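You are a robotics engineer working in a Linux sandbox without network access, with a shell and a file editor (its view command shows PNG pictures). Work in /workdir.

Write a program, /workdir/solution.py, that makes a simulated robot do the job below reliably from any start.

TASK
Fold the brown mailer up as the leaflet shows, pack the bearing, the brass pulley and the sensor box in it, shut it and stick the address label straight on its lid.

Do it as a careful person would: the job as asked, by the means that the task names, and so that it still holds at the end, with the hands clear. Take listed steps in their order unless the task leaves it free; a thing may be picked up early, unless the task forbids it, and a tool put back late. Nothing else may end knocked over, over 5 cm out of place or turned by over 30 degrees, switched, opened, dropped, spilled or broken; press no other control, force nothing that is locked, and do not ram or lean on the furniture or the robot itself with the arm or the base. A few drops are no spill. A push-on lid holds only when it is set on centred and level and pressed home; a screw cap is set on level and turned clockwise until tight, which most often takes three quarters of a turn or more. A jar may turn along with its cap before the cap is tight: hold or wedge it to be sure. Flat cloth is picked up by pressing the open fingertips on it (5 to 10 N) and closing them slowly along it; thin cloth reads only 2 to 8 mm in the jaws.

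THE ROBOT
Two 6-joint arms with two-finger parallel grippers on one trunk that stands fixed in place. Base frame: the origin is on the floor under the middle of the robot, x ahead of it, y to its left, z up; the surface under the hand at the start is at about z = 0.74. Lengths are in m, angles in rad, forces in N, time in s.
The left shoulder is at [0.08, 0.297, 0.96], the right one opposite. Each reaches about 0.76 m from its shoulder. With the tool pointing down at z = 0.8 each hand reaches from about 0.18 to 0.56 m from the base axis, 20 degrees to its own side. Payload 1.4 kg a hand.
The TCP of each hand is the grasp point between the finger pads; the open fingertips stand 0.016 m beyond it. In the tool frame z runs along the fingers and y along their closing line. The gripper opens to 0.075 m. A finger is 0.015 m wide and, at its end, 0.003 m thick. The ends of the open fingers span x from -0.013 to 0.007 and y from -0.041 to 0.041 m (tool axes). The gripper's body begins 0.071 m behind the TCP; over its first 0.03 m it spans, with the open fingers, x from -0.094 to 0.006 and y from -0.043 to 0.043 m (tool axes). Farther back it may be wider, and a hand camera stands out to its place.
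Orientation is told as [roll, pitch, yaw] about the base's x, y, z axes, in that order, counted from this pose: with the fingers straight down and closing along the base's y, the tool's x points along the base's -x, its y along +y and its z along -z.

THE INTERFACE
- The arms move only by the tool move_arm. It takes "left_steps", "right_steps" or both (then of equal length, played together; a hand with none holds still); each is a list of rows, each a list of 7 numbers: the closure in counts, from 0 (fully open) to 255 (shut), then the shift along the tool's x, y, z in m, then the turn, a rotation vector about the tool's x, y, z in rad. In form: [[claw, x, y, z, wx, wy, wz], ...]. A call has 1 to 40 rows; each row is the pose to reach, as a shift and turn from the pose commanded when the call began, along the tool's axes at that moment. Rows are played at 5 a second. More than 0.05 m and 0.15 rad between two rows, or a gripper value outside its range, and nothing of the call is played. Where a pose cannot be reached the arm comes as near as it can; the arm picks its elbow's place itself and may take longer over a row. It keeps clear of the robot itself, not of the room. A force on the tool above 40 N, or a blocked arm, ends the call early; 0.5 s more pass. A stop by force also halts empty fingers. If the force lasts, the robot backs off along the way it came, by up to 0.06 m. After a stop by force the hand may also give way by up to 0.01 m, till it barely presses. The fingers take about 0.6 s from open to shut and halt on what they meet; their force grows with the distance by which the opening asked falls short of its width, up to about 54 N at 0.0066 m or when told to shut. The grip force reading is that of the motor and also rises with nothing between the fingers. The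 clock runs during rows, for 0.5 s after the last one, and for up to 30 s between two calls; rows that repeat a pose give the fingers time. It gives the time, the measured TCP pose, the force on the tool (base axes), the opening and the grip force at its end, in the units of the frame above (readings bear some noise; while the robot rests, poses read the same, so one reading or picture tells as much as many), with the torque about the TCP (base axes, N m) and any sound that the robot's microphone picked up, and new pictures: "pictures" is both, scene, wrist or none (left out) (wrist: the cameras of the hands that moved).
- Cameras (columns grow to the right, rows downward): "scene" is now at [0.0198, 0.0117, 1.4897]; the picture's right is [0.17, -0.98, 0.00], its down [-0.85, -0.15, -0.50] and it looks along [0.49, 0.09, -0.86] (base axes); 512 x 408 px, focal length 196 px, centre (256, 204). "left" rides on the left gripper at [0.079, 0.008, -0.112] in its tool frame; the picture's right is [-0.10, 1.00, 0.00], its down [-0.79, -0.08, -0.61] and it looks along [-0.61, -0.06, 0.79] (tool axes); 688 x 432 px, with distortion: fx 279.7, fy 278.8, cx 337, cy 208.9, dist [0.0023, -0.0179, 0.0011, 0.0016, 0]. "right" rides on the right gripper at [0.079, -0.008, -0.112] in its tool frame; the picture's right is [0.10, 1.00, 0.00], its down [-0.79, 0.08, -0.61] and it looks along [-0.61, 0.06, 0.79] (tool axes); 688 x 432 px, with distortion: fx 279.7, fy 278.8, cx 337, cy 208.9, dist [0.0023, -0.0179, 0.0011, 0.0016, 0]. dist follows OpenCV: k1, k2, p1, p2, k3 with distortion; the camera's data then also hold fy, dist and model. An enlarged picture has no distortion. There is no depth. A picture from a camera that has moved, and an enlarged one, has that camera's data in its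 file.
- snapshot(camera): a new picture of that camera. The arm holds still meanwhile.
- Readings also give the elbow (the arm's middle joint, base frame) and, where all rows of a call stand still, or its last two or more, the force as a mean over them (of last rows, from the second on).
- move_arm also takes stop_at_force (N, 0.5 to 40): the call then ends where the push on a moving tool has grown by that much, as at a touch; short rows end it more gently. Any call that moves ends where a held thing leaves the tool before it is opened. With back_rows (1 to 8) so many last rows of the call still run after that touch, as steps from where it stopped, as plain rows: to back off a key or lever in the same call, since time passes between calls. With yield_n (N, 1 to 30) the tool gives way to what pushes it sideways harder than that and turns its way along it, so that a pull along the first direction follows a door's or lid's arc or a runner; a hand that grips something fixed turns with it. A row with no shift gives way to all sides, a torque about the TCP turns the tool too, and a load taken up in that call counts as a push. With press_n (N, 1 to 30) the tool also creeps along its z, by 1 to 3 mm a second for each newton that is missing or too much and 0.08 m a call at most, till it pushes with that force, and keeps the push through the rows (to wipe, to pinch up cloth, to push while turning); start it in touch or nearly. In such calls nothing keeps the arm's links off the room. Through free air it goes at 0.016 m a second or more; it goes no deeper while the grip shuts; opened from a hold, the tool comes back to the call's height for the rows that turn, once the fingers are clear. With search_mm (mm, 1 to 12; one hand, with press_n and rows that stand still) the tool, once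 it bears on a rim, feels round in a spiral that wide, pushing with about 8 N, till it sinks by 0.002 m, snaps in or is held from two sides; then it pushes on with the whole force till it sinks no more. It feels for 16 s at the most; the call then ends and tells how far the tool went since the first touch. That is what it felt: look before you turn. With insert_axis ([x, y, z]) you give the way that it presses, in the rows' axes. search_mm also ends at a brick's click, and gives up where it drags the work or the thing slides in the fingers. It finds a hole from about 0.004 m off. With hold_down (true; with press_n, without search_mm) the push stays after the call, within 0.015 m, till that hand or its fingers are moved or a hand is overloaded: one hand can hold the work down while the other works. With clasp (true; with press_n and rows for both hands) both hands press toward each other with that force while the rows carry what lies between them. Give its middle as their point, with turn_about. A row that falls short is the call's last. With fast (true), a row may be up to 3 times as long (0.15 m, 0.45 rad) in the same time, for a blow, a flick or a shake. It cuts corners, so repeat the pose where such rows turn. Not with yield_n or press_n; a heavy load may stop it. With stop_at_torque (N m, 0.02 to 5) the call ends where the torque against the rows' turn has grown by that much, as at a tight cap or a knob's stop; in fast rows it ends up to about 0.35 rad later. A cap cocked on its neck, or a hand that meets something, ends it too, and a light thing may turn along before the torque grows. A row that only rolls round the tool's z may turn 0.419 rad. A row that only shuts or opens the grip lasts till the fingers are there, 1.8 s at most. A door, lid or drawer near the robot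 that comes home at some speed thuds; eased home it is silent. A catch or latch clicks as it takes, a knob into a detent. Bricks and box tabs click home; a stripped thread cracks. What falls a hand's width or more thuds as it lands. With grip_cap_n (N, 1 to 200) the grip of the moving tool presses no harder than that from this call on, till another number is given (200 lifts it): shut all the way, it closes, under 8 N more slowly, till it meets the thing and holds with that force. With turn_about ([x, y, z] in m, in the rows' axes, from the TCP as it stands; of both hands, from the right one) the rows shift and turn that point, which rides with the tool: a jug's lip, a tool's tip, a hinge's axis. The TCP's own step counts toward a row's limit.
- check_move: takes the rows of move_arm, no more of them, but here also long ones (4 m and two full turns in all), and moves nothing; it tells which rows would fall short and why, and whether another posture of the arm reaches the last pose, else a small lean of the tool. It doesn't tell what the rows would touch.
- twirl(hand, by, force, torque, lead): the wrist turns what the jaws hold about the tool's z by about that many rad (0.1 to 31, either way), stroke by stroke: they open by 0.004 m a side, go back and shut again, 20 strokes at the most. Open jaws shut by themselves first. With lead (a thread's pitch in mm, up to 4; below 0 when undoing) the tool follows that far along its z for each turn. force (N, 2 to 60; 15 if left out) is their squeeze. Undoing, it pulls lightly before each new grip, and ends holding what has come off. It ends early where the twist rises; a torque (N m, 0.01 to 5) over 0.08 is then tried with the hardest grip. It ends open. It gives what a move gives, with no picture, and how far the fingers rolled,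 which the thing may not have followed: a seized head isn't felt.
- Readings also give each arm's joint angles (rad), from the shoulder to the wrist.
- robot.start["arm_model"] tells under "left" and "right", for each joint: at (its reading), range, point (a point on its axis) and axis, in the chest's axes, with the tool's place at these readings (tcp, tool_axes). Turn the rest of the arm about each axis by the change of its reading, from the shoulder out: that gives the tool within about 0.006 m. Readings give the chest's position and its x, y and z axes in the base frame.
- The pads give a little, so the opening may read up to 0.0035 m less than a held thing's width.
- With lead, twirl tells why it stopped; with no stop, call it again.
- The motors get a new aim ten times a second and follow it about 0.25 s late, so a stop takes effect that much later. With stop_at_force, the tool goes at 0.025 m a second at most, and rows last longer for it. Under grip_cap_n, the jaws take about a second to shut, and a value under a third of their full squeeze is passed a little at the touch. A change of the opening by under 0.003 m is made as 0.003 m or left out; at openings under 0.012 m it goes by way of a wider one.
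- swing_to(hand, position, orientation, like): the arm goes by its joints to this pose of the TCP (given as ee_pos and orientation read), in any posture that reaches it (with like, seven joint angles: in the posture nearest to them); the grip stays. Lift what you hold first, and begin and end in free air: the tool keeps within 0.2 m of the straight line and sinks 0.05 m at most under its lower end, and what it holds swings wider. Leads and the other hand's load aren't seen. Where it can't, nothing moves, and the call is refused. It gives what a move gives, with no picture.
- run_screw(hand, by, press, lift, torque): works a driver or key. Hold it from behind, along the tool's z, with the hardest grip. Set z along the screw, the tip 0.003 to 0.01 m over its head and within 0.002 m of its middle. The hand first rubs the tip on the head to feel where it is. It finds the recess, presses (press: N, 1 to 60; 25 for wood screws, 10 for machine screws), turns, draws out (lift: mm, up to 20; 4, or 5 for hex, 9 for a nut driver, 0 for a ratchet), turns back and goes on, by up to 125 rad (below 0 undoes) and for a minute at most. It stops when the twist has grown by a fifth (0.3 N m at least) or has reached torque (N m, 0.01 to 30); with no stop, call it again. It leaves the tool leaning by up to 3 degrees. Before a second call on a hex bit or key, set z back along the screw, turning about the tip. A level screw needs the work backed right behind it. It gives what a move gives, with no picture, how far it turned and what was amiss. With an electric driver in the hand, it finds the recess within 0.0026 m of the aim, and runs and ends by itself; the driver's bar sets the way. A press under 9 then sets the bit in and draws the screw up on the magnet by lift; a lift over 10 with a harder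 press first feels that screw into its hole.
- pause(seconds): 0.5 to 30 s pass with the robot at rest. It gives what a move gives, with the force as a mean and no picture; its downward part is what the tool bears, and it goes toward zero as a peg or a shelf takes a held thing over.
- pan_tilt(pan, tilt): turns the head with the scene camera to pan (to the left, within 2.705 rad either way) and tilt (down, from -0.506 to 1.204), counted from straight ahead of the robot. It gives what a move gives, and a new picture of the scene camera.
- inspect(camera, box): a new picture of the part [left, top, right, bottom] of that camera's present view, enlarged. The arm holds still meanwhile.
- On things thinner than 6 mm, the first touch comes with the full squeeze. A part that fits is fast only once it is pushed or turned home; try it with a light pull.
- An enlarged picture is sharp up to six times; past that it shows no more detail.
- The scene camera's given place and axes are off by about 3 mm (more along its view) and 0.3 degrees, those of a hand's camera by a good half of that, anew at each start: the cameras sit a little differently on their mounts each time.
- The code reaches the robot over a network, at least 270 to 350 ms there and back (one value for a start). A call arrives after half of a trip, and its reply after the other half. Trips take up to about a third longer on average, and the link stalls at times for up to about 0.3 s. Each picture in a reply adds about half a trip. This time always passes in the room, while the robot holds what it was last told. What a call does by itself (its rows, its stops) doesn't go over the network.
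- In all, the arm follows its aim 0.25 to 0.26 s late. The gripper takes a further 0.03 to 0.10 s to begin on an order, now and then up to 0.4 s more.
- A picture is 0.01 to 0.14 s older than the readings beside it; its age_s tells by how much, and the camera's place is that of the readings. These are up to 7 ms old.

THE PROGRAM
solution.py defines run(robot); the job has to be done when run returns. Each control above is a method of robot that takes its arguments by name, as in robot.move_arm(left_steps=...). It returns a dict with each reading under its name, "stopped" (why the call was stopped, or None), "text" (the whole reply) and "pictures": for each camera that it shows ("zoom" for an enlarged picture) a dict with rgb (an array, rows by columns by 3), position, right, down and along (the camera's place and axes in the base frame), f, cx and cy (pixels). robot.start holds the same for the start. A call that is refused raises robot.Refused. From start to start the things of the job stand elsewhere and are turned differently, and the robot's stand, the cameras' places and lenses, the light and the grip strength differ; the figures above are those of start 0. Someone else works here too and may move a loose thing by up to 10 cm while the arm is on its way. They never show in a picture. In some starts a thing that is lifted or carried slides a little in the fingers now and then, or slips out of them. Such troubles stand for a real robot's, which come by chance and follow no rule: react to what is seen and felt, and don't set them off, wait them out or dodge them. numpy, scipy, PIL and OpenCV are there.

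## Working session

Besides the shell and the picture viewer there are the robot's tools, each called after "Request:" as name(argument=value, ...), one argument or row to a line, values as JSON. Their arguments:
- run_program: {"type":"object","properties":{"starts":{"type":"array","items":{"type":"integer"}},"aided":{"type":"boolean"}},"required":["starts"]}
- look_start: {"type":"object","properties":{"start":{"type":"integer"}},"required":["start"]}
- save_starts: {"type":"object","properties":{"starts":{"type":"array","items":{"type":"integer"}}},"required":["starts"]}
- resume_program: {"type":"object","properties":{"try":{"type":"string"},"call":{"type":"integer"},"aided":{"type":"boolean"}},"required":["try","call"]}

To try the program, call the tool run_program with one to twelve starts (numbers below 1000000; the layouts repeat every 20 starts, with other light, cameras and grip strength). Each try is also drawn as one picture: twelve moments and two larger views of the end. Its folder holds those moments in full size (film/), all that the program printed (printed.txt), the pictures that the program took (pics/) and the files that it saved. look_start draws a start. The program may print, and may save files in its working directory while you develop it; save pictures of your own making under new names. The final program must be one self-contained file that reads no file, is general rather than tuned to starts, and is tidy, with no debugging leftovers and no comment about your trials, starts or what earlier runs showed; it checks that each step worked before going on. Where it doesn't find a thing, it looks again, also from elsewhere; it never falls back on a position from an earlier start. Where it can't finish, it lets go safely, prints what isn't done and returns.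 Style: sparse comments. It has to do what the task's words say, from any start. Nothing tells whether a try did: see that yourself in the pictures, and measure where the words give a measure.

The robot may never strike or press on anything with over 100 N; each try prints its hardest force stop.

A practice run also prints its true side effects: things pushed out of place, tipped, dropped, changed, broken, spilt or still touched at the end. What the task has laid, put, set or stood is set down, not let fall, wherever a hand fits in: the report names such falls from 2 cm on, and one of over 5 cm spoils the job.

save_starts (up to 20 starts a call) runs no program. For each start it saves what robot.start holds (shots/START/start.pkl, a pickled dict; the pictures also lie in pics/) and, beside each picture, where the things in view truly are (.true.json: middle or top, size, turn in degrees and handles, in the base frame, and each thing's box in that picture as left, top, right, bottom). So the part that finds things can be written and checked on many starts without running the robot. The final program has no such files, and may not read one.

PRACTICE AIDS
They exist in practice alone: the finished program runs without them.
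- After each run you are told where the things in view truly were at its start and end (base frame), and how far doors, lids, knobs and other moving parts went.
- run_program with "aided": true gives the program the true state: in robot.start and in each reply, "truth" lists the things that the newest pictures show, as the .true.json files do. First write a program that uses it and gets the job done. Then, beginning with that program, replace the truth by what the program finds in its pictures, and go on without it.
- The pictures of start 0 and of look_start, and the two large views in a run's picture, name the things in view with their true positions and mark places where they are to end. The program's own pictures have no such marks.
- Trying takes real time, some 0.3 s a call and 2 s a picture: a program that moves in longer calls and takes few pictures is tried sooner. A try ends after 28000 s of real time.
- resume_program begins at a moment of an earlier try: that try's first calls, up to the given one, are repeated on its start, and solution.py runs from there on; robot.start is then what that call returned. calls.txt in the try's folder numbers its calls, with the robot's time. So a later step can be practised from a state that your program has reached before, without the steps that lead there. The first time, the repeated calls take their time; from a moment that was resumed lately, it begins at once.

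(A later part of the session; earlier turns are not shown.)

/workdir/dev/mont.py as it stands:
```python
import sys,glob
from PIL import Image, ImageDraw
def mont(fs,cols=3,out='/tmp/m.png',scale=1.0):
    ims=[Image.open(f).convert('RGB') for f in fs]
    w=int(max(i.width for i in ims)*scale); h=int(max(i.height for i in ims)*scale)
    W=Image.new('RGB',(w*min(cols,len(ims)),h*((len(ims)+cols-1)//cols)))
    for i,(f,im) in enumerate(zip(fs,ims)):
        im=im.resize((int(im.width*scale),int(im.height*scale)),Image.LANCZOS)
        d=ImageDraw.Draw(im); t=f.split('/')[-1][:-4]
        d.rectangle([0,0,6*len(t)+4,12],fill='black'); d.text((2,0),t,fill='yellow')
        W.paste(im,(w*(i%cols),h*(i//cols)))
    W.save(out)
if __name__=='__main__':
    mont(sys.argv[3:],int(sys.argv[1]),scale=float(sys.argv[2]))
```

View /tmp/m.png

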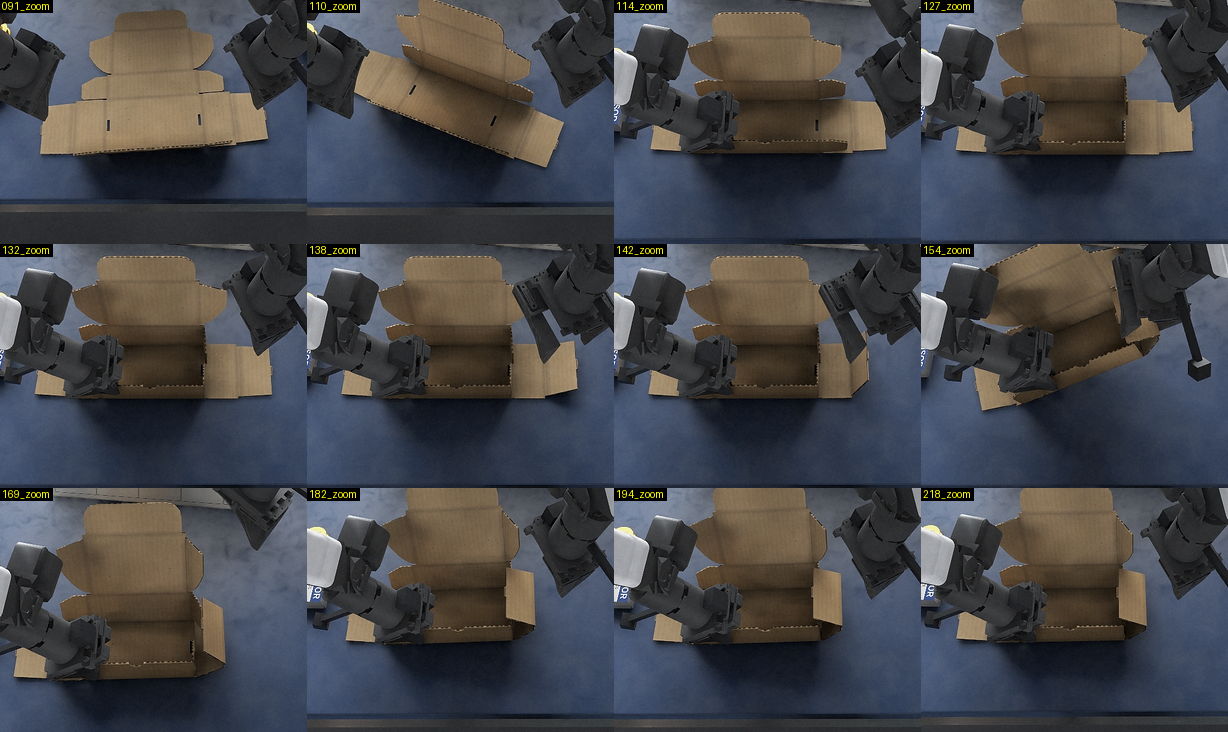

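```bash
cd /workdir && python3 dev/mont.py 3 1.0 runs/101_start220/pics/{138,142,154,169,182}_zoom.png runs/101_start220/film/09_368s.png
```

```text
(no output)
```

View /tmp/m.png

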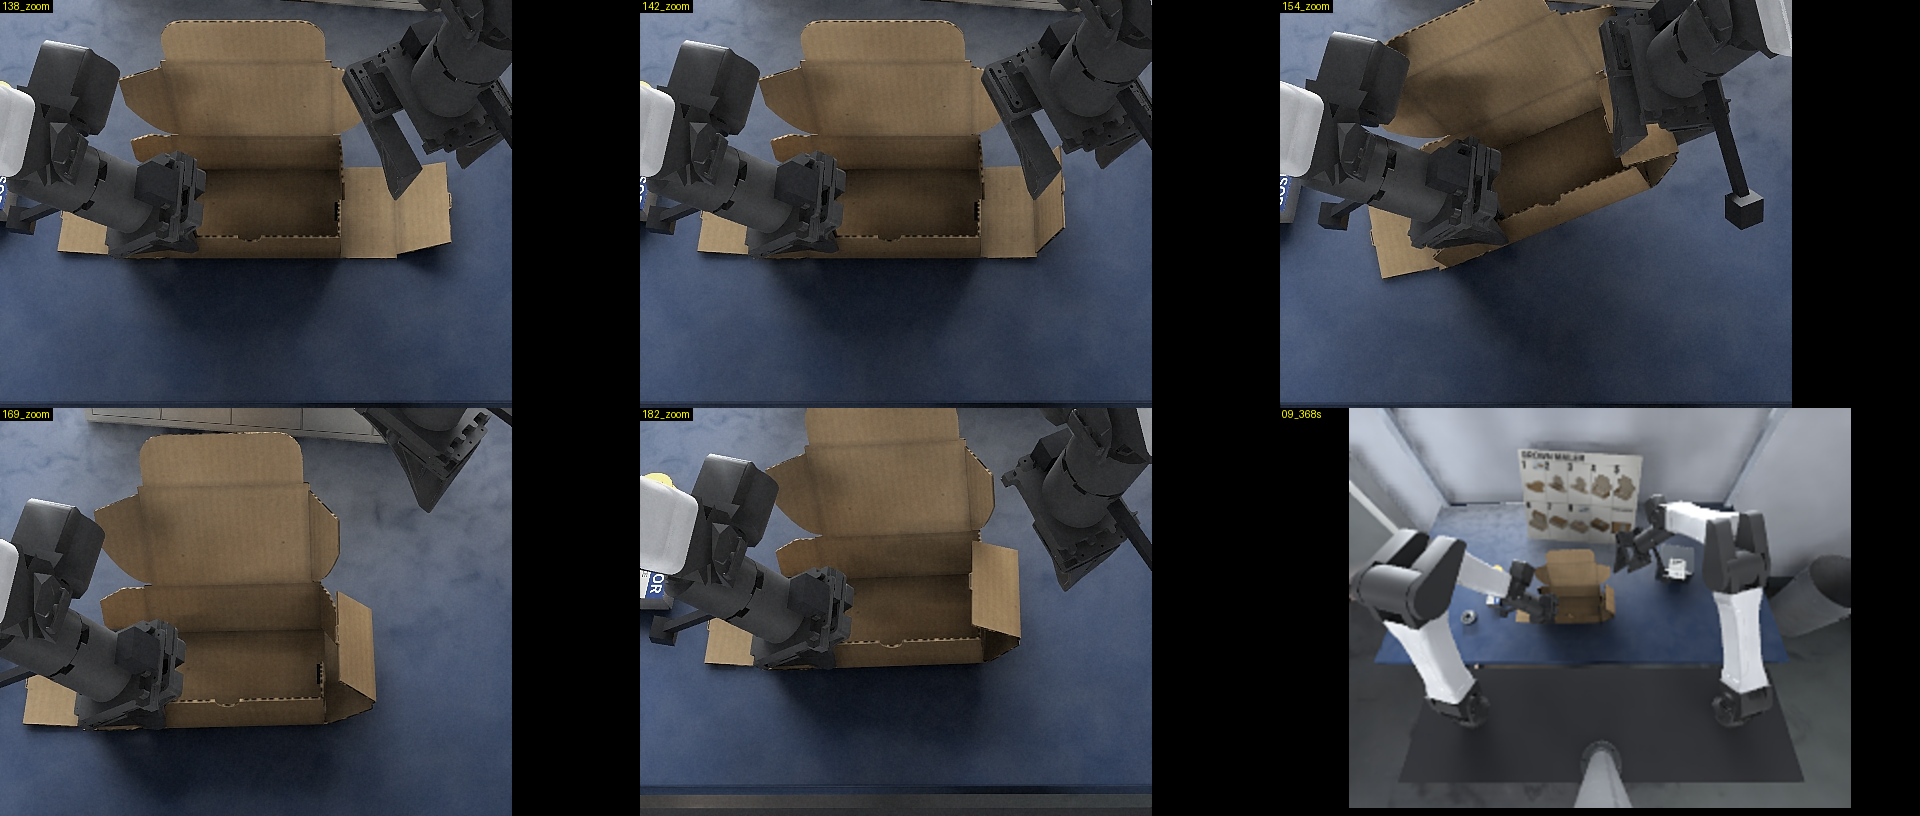

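```bash
cd /workdir && cat src/x_dbg.py && cat mk && cat lg && cat src/f_run.py
```

```text
import sys, time, pickle, glob, os, traceback
sys.stdout = open('log.txt', 'w', buffering=1)
np.set_printoptions(linewidth=200, suppress=True)
T0 = time.time()
DBG = {'truth': {}}
TNAME = {'bearing': 'bearing', 'pulley': 'brass pulley', 'sensor box': 'sensor box', 'label': 'address label', 'stuck label': 'address label'}


def angles(r):
    ab = lambda n: ''.join(w[0] for w in n.replace('brown mailer ', '').split()) if n != 'brown mailer lid' else 'lid'
    o = ' '.join('%s=%s' % (ab(t['name']), round(t['now'], 1) if 0.25 < abs(t['now']) < 5 else round(t['now'])) for t in sorted(r.get('truth', []), key=lambda t: t['name']) if 'now' in t and abs(t['now']) > 1.9)
    return o


def truepose(r):
    T = {t['name'].replace('brown mailer ', ''): t for t in r.get('truth', [])}
    if 'brown mailer' in T:
        m = T['brown mailer']; a0 = m['yaw'] * DEG
        d = [wrap(np.arctan2(t['axis'][1], t['axis'][0]) - a0, np.pi / 2) for t in r['truth'] if 'axis' in t and abs(t['axis'][2]) < 0.05]
        d = [x for x in d if abs(x) < 0.03]
        return Box(m['centre'], a0 + (np.mean(d) if d else 0))
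    a, b = T.get('left outer wall'), T.get('right outer wall')
    if a and b and abs(a['now'] - b['now']) < 5:
        d = np.subtract(b['centre'], a['centre']); return Box(np.add(a['centre'], b['centre']) / 2, np.arctan2(d[1], d[0]))


class Counted:
    def __init__(self, robot):
        self.r, self.n, self.last, self.seen = robot, 0, robot.start, robot.start
        self.start, self.Refused = robot.start, robot.Refused

    def __getattr__(self, name):
        def call(**k):
            self.n += 1
            self.last = getattr(self.r, name)(**k)
            if self.last.get('pictures'): self.seen = self.last
            return self.last
        return call


def I(v): return ' '.join('%d' % round(x) for x in v)


def note(F, tag, *hands, look=None):
    A = F.arms
    if not isinstance(A, Arms): return
    o = '%3d [%.0f] %s:' % (A.robot.n, A.reply['time_s'], tag)
    for h in hands:
        p, R = A.pose(h); a = A.aim[h]; M = F.axes(h)
        o += ' %s(%s) e(%s) g%.0f F(%s)' % (h[0], I(M.T @ (p - F.box.centre) * 1000), I(M.T @ (p - a.p) * 1000), A.gap(h) * 1000, I(M.T @ A.force(h)))
    if 'click' in A.reply['text']: o += ' CLICK'
    if look is not None and PEEK and any(k in tag for k in PEEK):
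        F.eye.zoom(F.box.centre + F.axes(hands[0]) @ [look[0] * 0.5, look[1] * 0.5, 30] * MM, 0.13); o += ' ' + angles(A.robot.last)
    print(o)


def note_look(F, box, folds, seen, free):
    t = truepose(F.robot.seen)
    e = '' if t is None else 'err(%s %.1f)' % (I((box.centre - t.centre)[:2] * 1000), wrap(box.yaw - t.yaw) / DEG)
    print('%3d look (%s %.0f) seen %.2f %s %s | %s' % (F.robot.n, I(box.centre[:2] * 1000), box.yaw / DEG, seen, e, ' '.join('%s=%.0f' % (k, folds[k]) for k in free), angles(F.robot.seen)))


def note_thing(F, name, score, place, more=''):
    for t in F.robot.seen.get('truth', []): DBG['truth'][t['name']] = t
    t = DBG['truth'].get(TNAME[name])
    e = '' if t is None or place is None else 'err(%s%s) tilt %s' % (I((place.centre - t['centre'])[:2] * 1000), ' %.0f' % (wrap(place.yaw - t['yaw'] * DEG) / DEG) if name in ('label', 'sensor box', 'stuck label') else '', t['tilt'])
    print('%3d %s %.2f (%s) %s %s' % (F.robot.n, name, score, I(place.centre[:2] * 1000), e, more))


Folder.note, Job.note_look, Job.note_thing = note, note_look, note_thing
PEEK = ()


class Pk(pickle.Pickler):
    def persistent_id(self, o):
        if isinstance(o, Counted): return 'ROBOT'
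        return o.__name__ if isinstance(o, type) and o.__module__ == Pk.__module__ else None

    def reducer_override(self, o):
        if type(o).__module__ == Pk.__module__ and not isinstance(o, (type, Counted)) and hasattr(o, '__dict__') and not callable(o):
            d = dict(vars(o))
            if isinstance(o, Arms): d['reply'] = None
            if isinstance(o, View): d = {k: v for k, v in d.items() if k not in ('rgb', 'warmth', 'brown')}
            return type(o).__new__, (type(o),), d
        return NotImplemented


class Upk(pickle.Unpickler):
    def persistent_load(self, name):
        return DBG['robot'] if name == 'ROBOT' else globals()[name]


def staged(robot, stages, last=None):
    if ':' in last: last = dict(k.split(':') for k in last.split(',')).get(os.getcwd().split('start')[-1])
    robot = DBG['robot'] = Counted(robot)
    key = lambda r: np.r_[r['time_s'] / 200, r['left_ee_pos'], r['right_ee_pos']]
    names = [n for n, _ in stages]; k0 = 0
    try:
        if robot.start['time_s'] > 0:
            files = sorted(glob.glob('/workdir/runs/*_%s/state_*.pkl' % os.getcwd().split('_')[-1]), reverse=True)[:120]
            d, st = min(((np.linalg.norm(s[0] - key(robot.start)), s) for s in (Upk(open(f, 'rb')).load() for f in files)), key=lambda x: round(x[0], 4))
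            print('resumed', st[1], 'mismatch %.4f' % d)
            _, done, robot.n, F = st
            F.arms.reply = robot.start
            k0 = names.index(done) + 1
        else:
            F = Job(robot)
        for name, fn in stages[k0:names.index(last) + 1 if last else None]:
            fn(F)
            if robot.last is not F.arms.reply: F.arms.reply = robot.pause(seconds=0.5)
            print('== %s: call %d sim %d real %d' % (name, robot.n, F.arms.reply['time_s'], time.time() - T0))
            with open('state_%s.pkl' % name, 'wb') as f: Pk(f).dump((key(F.arms.reply), name, robot.n, F))
    except Failed as e:
        print('FAILED', e)
        F.give_up()
    except Exception:
        print(traceback.format_exc()[-900:])
    robot.pan_tilt(pan=2.5, tilt=-0.5)


def calnote(F):
    x = F.cal.x
    print('cal', [F.cal.count(h) for h in HANDS], np.round(x[:6] / DEG, 1), np.round(x[12:18] / DEG, 1), np.round(x[24:] * 1000, 1))


def placenote(F):
    print('places', {k: I([*b.centre[:2] * 1000, b.yaw / DEG]) for k, b in F.places.items()}, 'space', I([1000 * s for s in F.space.values()]), 'pivot', I(F.pivot[:2] * 1000), 'leaflet', I([*F.leaflet.at(0, -40)[:2] * 1000, F.leaflet.yaw / DEG]), 'edges', I([F.front * 1000, F.left * 1000]))


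STAGES = [('survey', Job.survey), ('cal', lambda F: (F.measure_arms(), calnote(F))), ('plan', lambda F: (F.choose_places(), placenote(F))),
          ('clear', Job.clear_table), ('blank', Job.place_blank), ('cal2', lambda F: (F.refine_arms(), calnote(F))),
          ('front', Job.raise_front), ('back', Job.raise_back), ('take', Job.take_front), ('ears1', lambda F: F.fold_ears('right')), ('side1', lambda F: F.fold_side('right')),
          ('swap', Job.change_hands), ('ears2', lambda F: F.fold_ears('left')), ('side2', lambda F: F.fold_side('left')), ('set', Job.set_for_packing),
          ('bearing', lambda F: F.pack('bearing')), ('pulley', lambda F: F.pack('pulley')), ('sensor', lambda F: F.pack('sensor box')),
          ('wings', Job.fold_wings), ('flap', lambda F: F.flap('right')), ('shut', Job.close_lid),
          ('label', Job.stick_label)]
#!/bin/bash
cd /workdir; (cat src/a_core.py src/b_see.py src/c_fold.py src/d_pack.py src/e_job.py src/x_dbg.py; echo; echo "$2"; echo "def run(robot): staged(robot, STAGES, '$1')") > solution.py; python3 -m py_compile solution.py; python3 -m pyflakes solution.py 2>/dev/null | head
#!/usr/bin/env python3
import sys,glob,re
pat=sys.argv[2] if len(sys.argv)>2 else ''
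for f in sorted(glob.glob('/workdir/runs/%s*/log.txt'%sys.argv[1])):
    print('##',f.split('/')[-2]); L=[re.sub(' +',' ',l) for l in open(f) if re.search(pat,l)]
    print(''.join(L[-int(sys.argv[3]):] if len(sys.argv)>3 else L),end='')


def run(robot):
    job = Job(robot)
    steps = {'laying out the blank': job.lay_out, 'folding the mailer up': job.fold_up,
             **{f'packing the {name}': functools.partial(job.pack, name) for name in PACKING},
             'shutting the mailer': job.shut_up, 'sticking the label on': job.stick_label}
    for k, step in enumerate(steps.values()):
        try:
            step()
        except (Failed, robot.Refused, ValueError, cv2.error) as trouble:
            with contextlib.suppress(robot.Refused):
                job.give_up()
            print(f'Stopped: {trouble}. Not done: {", ".join(list(steps)[k:])}.')
            return
    print('The mailer is folded, packed, shut and labelled.')
```

```bash
cd /workdir && ls runs | sed 's/_start.*//' | sort | uniq -c | tail -22 | tr '\n' ';' ; echo; for d in runs/09[4-9]_start* runs/100_start*; do [ -f $d/log.txt ] && echo "$(basename $d): $(grep -E "look.*(top|outer)" $d/log.txt | grep -v "'left outer'.*'right outer'" | sed -E "s/.*(right|left) (top|outer)'?:? ?(-?[0-9.]+).*/\1-\2=\3/" | tr '\n' ' ' | cut -c1-220)"; done
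```

```text
      1 080;      1 081;      1 082;      6 083;      3 084;      6 085;     10 086;      1 087;     12 088;      1 089;      1 090;     12 091;     12 092;     12 093;     12 094;     12 095;      1 096;     12 097;      1 098;      1 099;     12 100;     12 101;
094_start131: 121 look (414 32 -89) seen 0.57 err(-3 1 0.0) right top=10 | fw=85 lbe=-9 rfe=89 rwt=17 126 look (415 32 -89) seen 0.47 err(-2 1 0.2) right top=55 | fw=85 lbe=-9 rfe=89 rwt=56 138 look (408 24 -90) seen 0.59 err(-3 1 -0.
094_start132: 143 look (410 29 -90) seen 0.68 err(4 1 -0.1) right top=9 | fw=87 lbe=-8 rfe=89 rlw=2.9 rwt=15 148 look (411 29 -90) seen 0.60 err(5 1 0.1) right top=57 | fw=87 lbe=-8 rfe=89 riw=3.7 rlw=2.9 rwt=58 165 look (409 29 -90) 
094_start133: 138 look (420 125 -91) seen 0.68 err(2 5 -0.2) right top=4 | fw=87 lbe=-10 rfe=88 rlw=3.1 rwt=9 143 look (421 126 -90) seen 0.66 err(3 5 -0.2) right top=53 | fw=87 lbe=-10 rfe=88 riw=3.5 rlw=3.1 rwt=58 160 look (419 126 
094_start135: 124 look (401 48 -90) seen 0.66 err(2 0 0.1) right top=-6 | fw=87 lbe=-10 rfe=88 rlw=2.2 129 look (402 49 -90) seen 0.62 err(3 0 -0.3) right top=52 | fw=87 lbe=-10 rfe=88 riw=2.0 rlw=2.2 rwt=60 153 look (395 51 -91) seen
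094_start137: 132 look (412 27 -90) seen 0.63 err(-8 -1 0.1) right top=52 | fw=86 lbe=-10 rfe=90 riw=2.3 rlw=-3.7 rwt=60 147 look (412 28 -90) seen 0.73 err(-7 -1 -0.1) right outer=87 back=88 lid=1 | bw=88 fw=88 lbe=-10 rlw=-3.6 row=9
094_start138: 143 look (408 30 -90) seen 0.67 err(9 6 -0.1) right top=16 | fw=86 lbe=-12 rfe=90 rwt=22 148 look (408 30 -90) seen 0.57 err(9 5 0.2) right top=56 | fw=86 lbe=-12 rfe=90 riw=2.8 rwt=56 160 look (397 27 -90) seen 0.71 err
094_start139: 
094_start140: 130 look (413 71 -90) seen 0.65 err(5 -2 -0.0) right top=63 | bw=84 fw=87 lbe=-11 rfe=86 riw=4.9 rlw=-4.1 rwt=67 144 look (412 72 -90) seen 0.78 err(6 -2 -0.3) right outer=87 back=88 lid=-0 | bw=88 fw=88 lbe=-11 rlw=-4.1
094_start141: 121 look (414 46 -90) seen 0.59 err(-1 -2 0.3) right top=-7 | fw=86 lbe=-12 rfe=88 126 look (415 46 -89) seen 0.57 err(0 -2 -0.0) right top=56 | fw=86 lbe=-12 rfe=88 riw=2.3 rwt=63 137 look (415 47 -89) seen 0.77 err(0 -
094_start143: 110 look (407 69 -90) seen 0.70 err(5 1 -0.2) right top=10 | fw=86 lbe=-10 rfe=90 rwt=16 123 look (409 70 -89) seen 0.59 err(6 1 0.0) right top=26 | fw=86 lbe=-10 rfe=90 riw=2.9 rwt=21 128 look (409 70 -89) seen 0.57 err
094_start144: 132 look (399 148 -90) seen 0.66 err(4 3 -0.1) right top=7 | bw=79 fw=88 lbe=-12 rfe=88 137 look (400 148 -90) seen 0.57 err(5 3 0.3) right top=30 | bw=79 fw=88 lbe=-12 rwt=28 150 look (400 148 -89) seen 0.56 err(5 2 -0.
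094_start146: 165 look (380 27 -90) seen 0.54 err(-4 -7 -0.1) right top=51 | fw=88 lbe=-12 rfe=88 rwt=60 182 look (378 28 -91) seen 0.69 err(-5 -7 0.1) right outer=87 back=89 lid=-2 | bw=88 fw=88 lbe=-11 row=90 rwt=94 207 look (403 -1
095_start142: 133 look (400 29 -91) seen 0.62 err(2 0 -0.1) right top=64 | bw=78 fw=87 lbe=-12 riw=2.0 rlw=-2.0 rwt=66 148 look (398 29 -92) seen 0.75 err(1 1 0.1) right outer=88 back=88 lid=-1 | bw=88 fw=88 lbe=-12 row=90 rwt=81 173 
095_start145: 134 look (410 30 -90) seen 0.67 err(-6 -2 0.3) right top=16 | fw=86 lbe=-10 rfe=90 rwt=20 137 look (410 30 -90) seen 0.64 err(-6 -2 0.3) right top=62 | fw=86 lbe=-10 rfe=90 riw=2.2 rwt=64 153 look (410 32 -90) seen 0.76 
095_start147: 149 look (405 31 -90) seen 0.64 err(-4 1 0.5) right top=65 | fw=88 lbe=-11 rfe=89 rwt=67 163 look (404 28 -91) seen 0.79 err(-4 1 -0.1) right outer=87 back=89 lid=-1 | bw=88 fw=88 lbe=-11 rwt=82 188 look (405 -9 -90) see
095_start148: 162 look (412 28 -90) seen 0.66 err(1 -3 0.5) right top=11 | fw=85 lbe=-10 rfe=90 rlw=-2.8 rwt=16 165 look (412 28 -89) seen 0.63 err(1 -3 0.6) right top=63 | fw=85 lbe=-10 rfe=90 rlw=-2.8 rwt=62 180 look (409 26 -90) se
095_start149: 122 look (399 25 -90) seen 0.49 err(3 -4 0.2) right top=62 | fw=88 lbe=-11 rfe=88 rwt=65 139 look (398 27 -91) seen 0.62 err(3 -4 -0.0) right outer=88 back=89 lid=-1 | bw=88 fw=88 lbe=-11 rwt=95 164 look (403 -8 -89) see
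095_start150: 
095_start154: 137 look (421 28 -90) seen 0.63 err(1 -3 -0.2) right top=72 | fw=83 lbe=-9 rfe=88 riw=4.1 rwt=71 151 look (416 27 -90) seen 0.75 err(1 -3 -0.1) right outer=88 back=89 lid=1 | fw=87 lbe=-9 row=90 rwt=84 176 look (402 -7 -
095_start156: 123 look (375 168 -90) seen 0.72 err(3 -1 -0.0) right top=0 | fw=88 lbe=-12 rfe=88 rlw=-3.3 128 look (375 169 -90) seen 0.68 err(3 -1 0.2) right top=67 | fw=88 lbe=-12 rfe=88 riw=4.6 rlw=-3.3 rwt=66 139 look (375 170 -90
095_start159: 129 look (400 32 -90) seen 0.66 err(-1 -3 -0.0) right top=65 | fw=88 lbe=-9 rfe=87 rwt=67 144 look (398 32 -91) seen 0.77 err(-1 -2 -0.3) right outer=88 back=88 lid=-0 | bw=88 fw=88 lbe=-9 row=90 rwt=82 169 look (403 -6 
095_start163: 117 look (405 70 -91) seen 0.68 err(0 1 -0.5) right top=22 | bw=81 fw=87 lbe=-12 rlw=-3.3 rwt=23 120 look (405 70 -90) seen 0.65 err(0 1 -0.4) right top=62 | bw=81 fw=87 lbe=-12 riw=2.7 rlw=-3.3 rwt=62 131 look (405 71 -
095_start166: 194 look (379 30 -91) seen 0.58 err(-4 1 0.1) right top=11 | fw=88 lbe=-9 rfe=88 rlw=2.6 rwt=15 197 look (380 30 -90) seen 0.55 err(-3 1 0.2) right top=63 | fw=88 lbe=-9 rfe=88 rlw=2.6 rwt=66 212 look (379 31 -91) seen 0
095_start169: 125 look (399 32 -90) seen 0.52 err(4 2 -0.2) right top=62 | bw=76 fw=88 lbe=-10 rlw=2.7 rwt=65 142 look (397 31 -91) seen 0.67 err(3 2 -0.5) right outer=87 back=89 lid=-0 | bw=88 fw=89 lbe=-9 rlw=2.6 rwt=89 167 look (40
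096_start149: 165 look (403 -8 -89) seen 0.44 err(4 -5 -0.1) left top=63 | bw=89 fw=89 liw=2.9 rbe=90 rfe=90 riw=86 row=90 rwt=95 184 look (401 -10 -89) seen 0.56 err(3 -5 0.3) left outer=87 back=89 lid=-2 | bw=89 fw=89 lwt=95 rbe=90 
097_start170: 133 look (382 70 -89) seen 0.67 err(-1 1 0.1) right top=65 | fw=86 lbe=-10 rfe=90 riw=3.1 rlw=-2.0 rwt=66 141 look (383 71 -89) seen 0.67 err(-1 2 0.2) right outer=1 back=81 lid=-0 | fw=86 lbe=-10 rfe=73 rlw=-2.0 rwt=51 
097_start171: 130 look (412 31 -90) seen 0.52 err(2 2 0.6) right top=68 | fw=86 lbe=-10 rfe=90 riw=3.1 rwt=68 138 look (412 32 -90) seen 0.54 err(1 2 0.4) right outer=0 back=80 lid=-0 | fw=86 lbe=-10 rfe=75 rwt=54 149 look (412 33 -90
097_start172: 162 look (406 30 -90) seen 0.65 err(-2 0 -0.0) right top=63 | bw=79 fw=87 lbe=-10 rwt=66 178 look (407 32 -90) seen 0.78 err(-2 -1 -0.3) right outer=87 back=88 lid=-0 | bw=88 fw=88 lbe=-10 rwt=88 203 look (407 -7 -90) se
097_start173: 123 look (424 122 -90) seen 0.71 err(6 -1 -0.3) right top=64 | bw=79 fw=88 lbe=-10 riw=2.1 rlw=4.1 rwt=65 137 look (424 123 -91) seen 0.74 err(6 0 -0.1) right outer=85 back=88 lid=-1 | bw=88 fw=88 lbe=-10 rlw=4.1 rwt=82 
097_start175: 124 look (409 51 -90) seen 0.63 err(2 3 -0.1) right top=66 | fw=86 lbe=-9 rfe=89 riw=2.2 rwt=67 132 look (410 53 -90) seen 0.62 err(2 3 -0.1) right outer=1 back=80 lid=-1 | fw=86 lbe=-9 rfe=74 rwt=53 142 look (410 53 -90
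097_start177: 162 look (415 28 -90) seen 0.64 err(1 2 0.6) right top=67 | fw=85 lbe=-12 rfe=90 riw=3.6 rlw=-2.0 rwt=67 175 look (413 28 -90) seen 0.78 err(0 4 0.3) right outer=87 back=88 lid=2 | bw=88 fw=88 lbe=-12 rlw=-2.0 row=89 rwt
097_start178: 138 look (412 32 -90) seen 0.67 err(-1 3 0.1) right top=13 | fw=85 lbe=-10 rfe=90 rwt=16 141 look (412 32 -90) seen 0.63 err(-1 3 -0.2) right top=66 | fw=85 lbe=-10 rfe=90 rwt=65 155 look (411 32 -90) seen 0.77 err(-1 4 
097_start180: 154 look (411 87 -90) seen 0.72 err(-1 1 0.1) right top=0 | fw=86 lbe=-10 rfe=88 rlw=-2.4 159 look (411 87 -90) seen 0.69 err(-2 1 0.3) right top=62 | fw=86 lbe=-10 rfe=88 riw=2.4 rlw=-2.4 rwt=64 167 look (411 88 -90) se
097_start181: 139 look (407 47 -90) seen 0.60 err(-2 -5 0.4) right top=18 | fw=86 lbe=-12 rfe=90 rlw=-2.4 rwt=19 142 look (408 47 -90) seen 0.56 err(-2 -5 -0.1) right top=62 | fw=86 lbe=-12 rfe=90 riw=2.9 rlw=-2.4 rwt=63 153 look (408
097_start184: 135 look (406 147 -90) seen 0.65 err(-7 1 0.3) right top=18 | bw=80 fw=88 lbe=-10 rwt=20 138 look (406 147 -90) seen 0.63 err(-7 1 0.4) right top=65 | bw=80 fw=88 lbe=-10 riw=2.1 rwt=66 146 look (406 148 -90) seen 0.62 e
097_start186: 133 look (400 32 -91) seen 0.59 err(-3 -4 -0.1) right top=6 | fw=88 lbe=-9 rfe=87 rwt=10 136 look (401 33 -91) seen 0.53 err(-2 -3 0.0) right top=63 | fw=88 lbe=-9 rfe=87 riw=2.0 rwt=64 153 look (399 32 -91) seen 0.77 er
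097_start189: 127 look (400 25 -90) seen 0.49 err(-2 2 0.1) right top=62 | bw=78 fw=88 lbe=-10 rlw=2.5 rwt=65 142 look (398 25 -91) seen 0.63 err(-2 2 0.3) right outer=87 back=89 lid=-2 | bw=88 fw=88 lbe=-10 rlw=2.5 rwt=81 167 look (4
098_start180: 154 look (411 87 -90) seen 0.72 err(-1 1 0.1) right top=0 | fw=86 lbe=-10 rfe=88 rlw=-2.4 159 look (411 87 -90) seen 0.69 err(-2 1 0.3) right top=62 | fw=86 lbe=-10 rfe=88 rlw=-2.4 rwt=64 175 look (412 89 -90) seen 0.81 
099_start180: 154 look (411 87 -90) seen 0.72 err(-2 1 0.2) right top=10 | fw=86 lbe=-10 rfe=88 riw=2.0 rlw=-2.4 rwt=11 157 look (411 87 -90) seen 0.69 err(-2 1 0.3) right top=62 | fw=86 lbe=-10 rfe=88 riw=5 rlw=-2.4 rwt=61 171 look (
100_start171: 152 look (410 30 -90) seen 0.56 err(2 2 0.2) right top=17 | fw=86 lbe=-10 rfe=90 rwt=20 155 look (410 30 -90) seen 0.53 err(2 2 0.3) right top=63 | fw=86 lbe=-10 rfe=90 rwt=65 167 look (410 32 -89) seen 0.70 err(1 3 -0.0
100_start181: 125 look (415 45 -90) seen 0.60 err(-2 -5 0.0) right top=-1 | fw=86 lbe=-12 rfe=88 130 look (416 45 -90) seen 0.56 err(-2 -5 0.2) right top=64 | fw=86 lbe=-12 rfe=88 rwt=66 145 look (410 45 -90) seen 0.80 err(-2 -5 0.1) 
100_start184: 151 look (406 148 -90) seen 0.64 err(-8 2 -0.3) right top=14 | bw=80 fw=88 lbe=-10 rwt=16 154 look (406 148 -90) seen 0.62 err(-8 2 -0.1) right top=64 | bw=80 fw=88 lbe=-10 riw=2.2 rwt=65 168 look (405 147 -90) seen 0.70
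100_start189: 126 look (400 25 -90) seen 0.51 err(-2 2 0.2) right top=62 | bw=79 fw=88 lbe=-11 rwt=65 141 look (398 24 -91) seen 0.64 err(-3 1 -0.1) right outer=87 back=89 lid=-2 | bw=88 fw=88 lbe=-11 rwt=84 166 look (402 -7 -90) seen
100_start202: 135 look (412 31 -90) seen 0.67 err(2 1 -0.1) right top=8 | bw=78 fw=86 lbe=-10 rfe=90 138 look (412 31 -90) seen 0.60 err(2 1 0.0) right top=63 | fw=86 lbe=-10 rfe=90 riw=2.5 rwt=62 154 look (411 31 -91) seen 0.74 err(2
100_start203: 113 look (406 70 -90) seen 0.70 err(-1 -2 -0.5) right top=8 | bw=80 fw=87 lbe=-10 rwt=13 116 look (406 71 -90) seen 0.67 err(-1 -2 -0.3) right top=61 | bw=80 fw=87 lbe=-10 rwt=64 131 look (404 70 -90) seen 0.81 err(-1 -2
100_start205: 147 look (414 26 -90) seen 0.68 err(1 -2 -0.1) right top=-1 | fw=86 lbe=-10 rfe=90 152 look (414 26 -90) seen 0.64 err(1 -2 0.0) right top=63 | fw=86 lbe=-10 rfe=90 riw=3.5 rwt=64 167 look (413 26 -90) seen 0.80 err(0 -2
100_start207: 135 look (406 31 -90) seen 0.58 err(-1 0 -0.1) right top=4 | bw=78 fw=87 lbe=-10 rlw=4.8 rwt=10 140 look (406 32 -90) seen 0.55 err(-2 1 0.1) right top=62 | fw=87 lbe=-10 rfe=89 rlw=4.8 rwt=64 158 look (404 32 -91) seen 
100_start208: 126 look (412 28 -90) seen 0.67 err(-7 -1 0.1) right top=15 | fw=85 lbe=-10 rfe=90 rlw=-2.1 rwt=19 129 look (413 28 -90) seen 0.62 err(-6 -1 -0.3) right top=65 | fw=85 lbe=-10 rfe=90 riw=2.3 rlw=-2.1 rwt=63 141 look (413
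100_start214: 137 look (422 29 -90) seen 0.64 err(-1 2 -0.0) right top=64 | fw=84 lbe=-6 rfe=90 rlw=4.8 rwt=66 155 look (421 28 -90) seen 0.76 err(-1 1 -0.2) right outer=87 back=88 lid=3 | bw=88 fw=87 lbe=-6 rlw=4.7 row=89 rwt=91 180 
100_start216: 130 look (380 170 -90) seen 0.70 err(5 -2 -0.3) right top=6 | fw=86 lbe=-10 rfe=90 rwt=8 133 look (380 171 -90) seen 0.69 err(4 -2 -0.1) right top=63 | fw=86 lbe=-10 rfe=90 riw=2.9 rwt=64 147 look (380 171 -90) seen 0.78
100_start219: 125 look (405 33 -89) seen 0.63 err(1 -1 -0.0) right top=66 | fw=87 lbe=-8 rfe=88 riw=3.2 rlw=4.5 rwt=67 143 look (403 34 -90) seen 0.76 err(1 0 -0.1) right outer=87 back=88 lid=-0 | bw=88 fw=88 lbe=-8 rlw=4.4 row=90 rwt
```

```bash
cd /workdir && cp solution.py final_101.py && ./mk side1
```

```text
(no output)
```

Request:
run_program(
  starts=[220,200,180],
  aided=true,
)

```text
start 220: the program ran to its end; ended at 382 s after 134 calls; force stops 0; side effects: spares box front is still touched; picture: runs/102_start220/film.png
truly, at the start (base frame, m): brown mailer middle [0.318, 0.12, 0.741], turned -90.0 degrees; bearing middle [0.358, 0.442, 0.749], turned 113.0 degrees; brown mailer inside top [0.322, 0.12, 0.743], turned -90.0 degrees; brass pulley middle [0.544, 0.384, 0.753], turned -2.0 degrees; sensor box middle [0.594, 0.257, 0.753], turned -125.0 degrees; address label middle [0.51, -0.261, 0.815], turned -101.0 degrees; brown mailer right outer wall middle [0.318, 0.005, 0.741], turned to -0.0 degrees (shut 90.0, open 0.0); brown mailer right front ear middle [0.242, 0.013, 0.741], turned to -0.0 degrees (shut 90.0, open 0.0); brown mailer right wall top middle [0.318, -0.025, 0.741], turned to -0.0 degrees (shut 90.0, open 0.0); brown mailer right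 inner wall middle [0.319, -0.054, 0.741], turned to -0.0 degrees (shut 90.0, open 0.0); brown mailer right back ear middle [0.395, 0.013, 0.741], turned to 0.0 degrees (shut 90.0, open 0.0); brown mailer front wall middle [0.24, 0.12, 0.741], turned to 0.0 degrees (shut 90.0, open 0.0); brown mailer back wall middle [0.396, 0.121, 0.741], turned to -0.0 degrees (shut 90.0, open 0.0); brown mailer left inner wall middle [0.317, 0.294, 0.741], turned to -0.0 degrees (shut 90.0, open 0.0); brown mailer left wall top middle [0.317, 0.265, 0.741], turned to -0.0 degrees (shut 90.0, open 0.0); brown mailer right lid wing middle [0.473, 0.025, 0.741], turned to 0.0 degrees (shut 90.0, open 0.0)
truly, at the end (base frame, m): brown mailer middle [0.409, 0.092, 0.742], turned -90.0 degrees; brown mailer inside top [0.413, 0.092, 0.744], turned -90.0 degrees; brass pulley middle [0.544, 0.384, 0.753], turned -2.0 degrees; sensor box middle [0.439, 0.366, 0.753], turned 180.0 degrees; address label middle [0.51, -0.261, 0.815], turned -101.0 degrees; brown mailer left front ear middle [0.356, 0.199, 0.766], turned to -1.2 degrees (shut 90.0, open 0.0); brown mailer front wall middle [0.356, 0.092, 0.768], turned to 87.6 degrees (shut 90.0, open 0.0); brown mailer left outer wall middle [0.41, 0.207, 0.743], turned to 0.7 degrees (shut 90.0, open 0.0); brown mailer left wall top middle [0.41, 0.237, 0.743], turned to 0.9 degrees (shut 90.0, open 0.0); brown mailer right lid wing middle [0.461, -0.005, 0.847], turned to -1.6 degrees (shut 90.0, open 0.0); brown mailer right wall top middle [0.407, 0.007, 0.796], turned to 81.7 degrees (shut 90.0, open 0.0); brown mailer left back ear middle [0.465, 0.198, 0.768], turned to -10.8 degrees (shut 90.0, open 0.0); brown mailer right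 outer wall middle [0.408, 0.003, 0.769], turned to 89.5 degrees (shut 90.0, open 0.0); brown mailer back wall middle [0.461, 0.091, 0.77], turned to 88.4 degrees (shut 90.0, open 0.0); brown mailer right front ear middle [0.378, 0.007, 0.768], turned to 89.4 degrees (shut 90.0, open 0.0); brown mailer left inner wall middle [0.41, 0.266, 0.744], turned to -0.0 degrees (shut 90.0, open 0.0)
truly, parts that move: brown mailer right outer wall turns from 90 (shut) to 0 (open) degrees: -0 at the start, -0 to 90.5 on the way, 89.5 at the end; brown mailer right front ear turns from 90 (shut) to 0 (open) degrees: -0 at the start, -4.4 to 171.8 on the way, 89.4 at the end; brown mailer right wall top turns from 90 (shut) to 0 (open) degrees: -0 at the start, -0 to 120.4 on the way, 81.7 at the end; brown mailer right inner wall turns from 90 (shut) to 0 (open) degrees: -0 at the start, -0 to 103 on the way, 97.4 at the end; brown mailer right back ear turns from 90 (shut) to 0 (open) degrees: 0 at the start, -22.7 to 158 on the way, 89.4 at the end; brown mailer front wall turns from 90 (shut) to 0 (open) degrees: 0 at the start, 0 to 136.7 on the way, 87.6 at the end; brown mailer back wall turns from 90 (shut) to 0 (open) degrees: -0 at the start, -0 to 147.6 on the way, 88.4 at the end; brown mailer left inner wall turns from 90 (shut) to 0 (open) degrees: -0 at the start, -0 to -0 on the way, -0 at the end

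start 200: the program ran to its end; ended at 383 s after 137 calls; force stops 0; side effects: spares box front is still touched; picture: runs/102_start200/film.png
truly, at the start (base frame, m): brown mailer middle [0.318, 0.12, 0.741], turned -90.0 degrees; bearing middle [0.358, 0.442, 0.749], turned 113.0 degrees; brown mailer inside top [0.322, 0.12, 0.743], turned -90.0 degrees; brass pulley middle [0.543, 0.385, 0.753], turned -2.0 degrees; sensor box middle [0.594, 0.257, 0.753], turned -125.0 degrees; address label middle [0.51, -0.26, 0.815], turned -101.0 degrees; brown mailer right outer wall middle [0.318, 0.005, 0.741], turned to -0.0 degrees (shut 90.0, open 0.0); brown mailer right wall top middle [0.318, -0.025, 0.741], turned to -0.0 degrees (shut 90.0, open 0.0); brown mailer right front ear middle [0.242, 0.013, 0.741], turned to -0.0 degrees (shut 90.0, open 0.0); brown mailer left inner wall middle [0.317, 0.294, 0.741], turned to -0.0 degrees (shut 90.0, open 0.0); brown mailer right inner wall middle [0.319, -0.054, 0.741], turned to -0.0 degrees (shut 90.0, open 0.0); brown mailer left wall top middle [0.317, 0.265, 0.741], turned to -0.0 degrees (shut 90.0, open 0.0); brown mailer left outer wall middle [0.317, 0.235, 0.741], turned to -0.0 degrees (shut 90.0, open 0.0); brown mailer left front ear middle [0.24, 0.227, 0.741], turned to -0.0 degrees (shut 90.0, open 0.0); brown mailer right back ear middle [0.395, 0.014, 0.741], turned to 0.0 degrees (shut 90.0, open 0.0); brown mailer front wall middle [0.24, 0.12, 0.741], turned to 0.0 degrees (shut 90.0, open 0.0)
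truly, at the end (base frame, m): brown mailer middle [0.409, 0.09, 0.743], turned -90.0 degrees; brown mailer inside top [0.413, 0.09, 0.744], turned -90.0 degrees; brass pulley middle [0.543, 0.385, 0.753], turned -2.0 degrees; sensor box middle [0.421, 0.365, 0.753], turned 180.0 degrees; address label middle [0.51, -0.26, 0.815], turned -101.0 degrees; brown mailer left front ear middle [0.355, 0.197, 0.766], turned to -1.1 degrees (shut 90.0, open 0.0); brown mailer front wall middle [0.356, 0.09, 0.768], turned to 87.5 degrees (shut 90.0, open 0.0); brown mailer left outer wall middle [0.408, 0.205, 0.743], turned to 0.8 degrees (shut 90.0, open 0.0); brown mailer left wall top middle [0.408, 0.235, 0.744], turned to 0.9 degrees (shut 90.0, open 0.0); brown mailer right lid wing middle [0.461, -0.006, 0.848], turned to -1.6 degrees (shut 90.0, open 0.0); brown mailer right wall top middle [0.408, 0.005, 0.796], turned to 84.8 degrees (shut 90.0, open 0.0); brown mailer left back ear middle [0.464, 0.197, 0.769], turned to -10.3 degrees (shut 90.0, open 0.0); brown mailer left inner wall middle [0.408, 0.264, 0.745], turned to -0.0 degrees (shut 90.0, open 0.0); brown mailer right outer wall middle [0.409, 0.001, 0.77], turned to 89.5 degrees (shut 90.0, open 0.0); brown mailer back wall middle [0.46, 0.09, 0.771], turned to 88.4 degrees (shut 90.0, open 0.0); brown mailer right front ear middle [0.378, 0.005, 0.768], turned to 89.4 degrees (shut 90.0, open 0.0)
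truly, parts that move: brown mailer right outer wall turns from 90 (shut) to 0 (open) degrees: -0 at the start, -0 to 90.5 on the way, 89.5 at the end; brown mailer right wall top turns from 90 (shut) to 0 (open) degrees: -0 at the start, -0.5 to 126.7 on the way, 84.8 at the end; brown mailer right front ear turns from 90 (shut) to 0 (open) degrees: -0 at the start, -4.4 to 172 on the way, 89.4 at the end; brown mailer left inner wall turns from 90 (shut) to 0 (open) degrees: -0 at the start, -0 to -0 on the way, -0 at the end; brown mailer right inner wall turns from 90 (shut) to 0 (open) degrees: -0 at the start, -0.6 to 102.4 on the way, 94.4 at the end; brown mailer left wall top turns from 90 (shut) to 0 (open) degrees: -0 at the start, -0 to 1.1 on the way, 0.9 at the end; brown mailer left outer wall turns from 90 (shut) to 0 (open) degrees: -0 at the start, -0.1 to 1.1 on the way, 0.8 at the end; brown mailer left front ear turns from 90 (shut) to 0 (open) degrees: -0 at the start, -1.3 to -0 on the way, -1.1 at the end

start 180: the program ran to its end; ended at 483 s after 169 calls; force stops 0; side effects: spares box front is still touched; picture: runs/102_start180/film.png
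truly, at the start (base frame, m): brown mailer middle [0.318, 0.12, 0.741], turned -90.0 degrees; bearing middle [0.358, 0.442, 0.749], turned 113.0 degrees; brown mailer inside top [0.322, 0.12, 0.743], turned -90.0 degrees; brass pulley middle [0.544, 0.384, 0.753], turned -2.0 degrees; sensor box middle [0.594, 0.257, 0.753], turned -125.0 degrees; address label middle [0.51, -0.261, 0.815], turned -101.0 degrees; brown mailer left inner wall middle [0.317, 0.294, 0.741], turned to -0.0 degrees (shut 90.0, open 0.0); brown mailer left wall top middle [0.317, 0.265, 0.741], turned to -0.0 degrees (shut 90.0, open 0.0); brown mailer left outer wall middle [0.317, 0.235, 0.741], turned to -0.0 degrees (shut 90.0, open 0.0); brown mailer right outer wall middle [0.318, 0.005, 0.741], turned to -0.0 degrees (shut 90.0, open 0.0); brown mailer left front ear middle [0.24, 0.227, 0.741], turned to -0.0 degrees (shut 90.0, open 0.0); brown mailer right wall top middle [0.318, -0.025, 0.741], turned to -0.0 degrees (shut 90.0, open 0.0); brown mailer right front ear middle [0.242, 0.013, 0.741], turned to -0.0 degrees (shut 90.0, open 0.0); brown mailer right inner wall middle [0.319, -0.054, 0.741], turned to -0.0 degrees (shut 90.0, open 0.0); brown mailer left back ear middle [0.394, 0.228, 0.741], turned to 0.0 degrees (shut 90.0, open 0.0); brown mailer right back ear middle [0.395, 0.013, 0.741], turned to 0.0 degrees (shut 90.0, open 0.0)
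truly, at the end (base frame, m): brown mailer middle [0.418, 0.088, 0.743], turned -90.0 degrees; brown mailer inside top [0.422, 0.088, 0.745], turned -90.0 degrees; brass pulley middle [0.544, 0.384, 0.753], turned -2.0 degrees; sensor box middle [0.435, 0.366, 0.753], turned -180.0 degrees; address label middle [0.51, -0.261, 0.815], turned -101.0 degrees; brown mailer left front ear middle [0.363, 0.195, 0.766], turned to -1.1 degrees (shut 90.0, open 0.0); brown mailer front wall middle [0.364, 0.088, 0.768], turned to 87.4 degrees (shut 90.0, open 0.0); brown mailer left outer wall middle [0.417, 0.203, 0.744], turned to 0.7 degrees (shut 90.0, open 0.0); brown mailer left wall top middle [0.417, 0.233, 0.744], turned to 0.9 degrees (shut 90.0, open 0.0); brown mailer right wall top middle [0.416, 0.003, 0.797], turned to 83.7 degrees (shut 90.0, open 0.0); brown mailer right lid wing middle [0.47, -0.008, 0.849], turned to -2.7 degrees (shut 90.0, open 0.0); brown mailer left back ear middle [0.472, 0.195, 0.77], turned to -9.9 degrees (shut 90.0, open 0.0); brown mailer right outer wall middle [0.417, -0.001, 0.77], turned to 89.5 degrees (shut 90.0, open 0.0); brown mailer right front ear middle [0.387, 0.003, 0.768], turned to 89.4 degrees (shut 90.0, open 0.0); brown mailer right inner wall middle [0.417, 0.006, 0.771], turned to 95.4 degrees (shut 90.0, open 0.0); brown mailer left inner wall middle [0.417, 0.262, 0.745], turned to 0.1 degrees (shut 90.0, open 0.0)
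truly, parts that move: brown mailer left inner wall turns from 90 (shut) to 0 (open) degrees: -0 at the start, -0 to 0.1 on the way, 0.1 at the end; brown mailer left wall top turns from 90 (shut) to 0 (open) degrees: -0 at the start, -0 to 1.1 on the way, 0.9 at the end; brown mailer left outer wall turns from 90 (shut) to 0 (open) degrees: -0 at the start, -0.1 to 1.4 on the way, 0.7 at the end; brown mailer right outer wall turns from 90 (shut) to 0 (open) degrees: -0 at the start, -0 to 90.6 on the way, 89.5 at the end; brown mailer left front ear turns from 90 (shut) to 0 (open) degrees: -0 at the start, -1.5 to -0 on the way, -1.1 at the end; brown mailer right wall top turns from 90 (shut) to 0 (open) degrees: -0 at the start, -0.6 to 124.6 on the way, 83.7 at the end; brown mailer right front ear turns from 90 (shut) to 0 (open) degrees: -0 at the start, -4.8 to 172 on the way, 89.4 at the end; brown mailer right inner wall turns from 90 (shut) to 0 (open) degrees: -0 at the start, -0.7 to 100.1 on the way, 95.4 at the end
```

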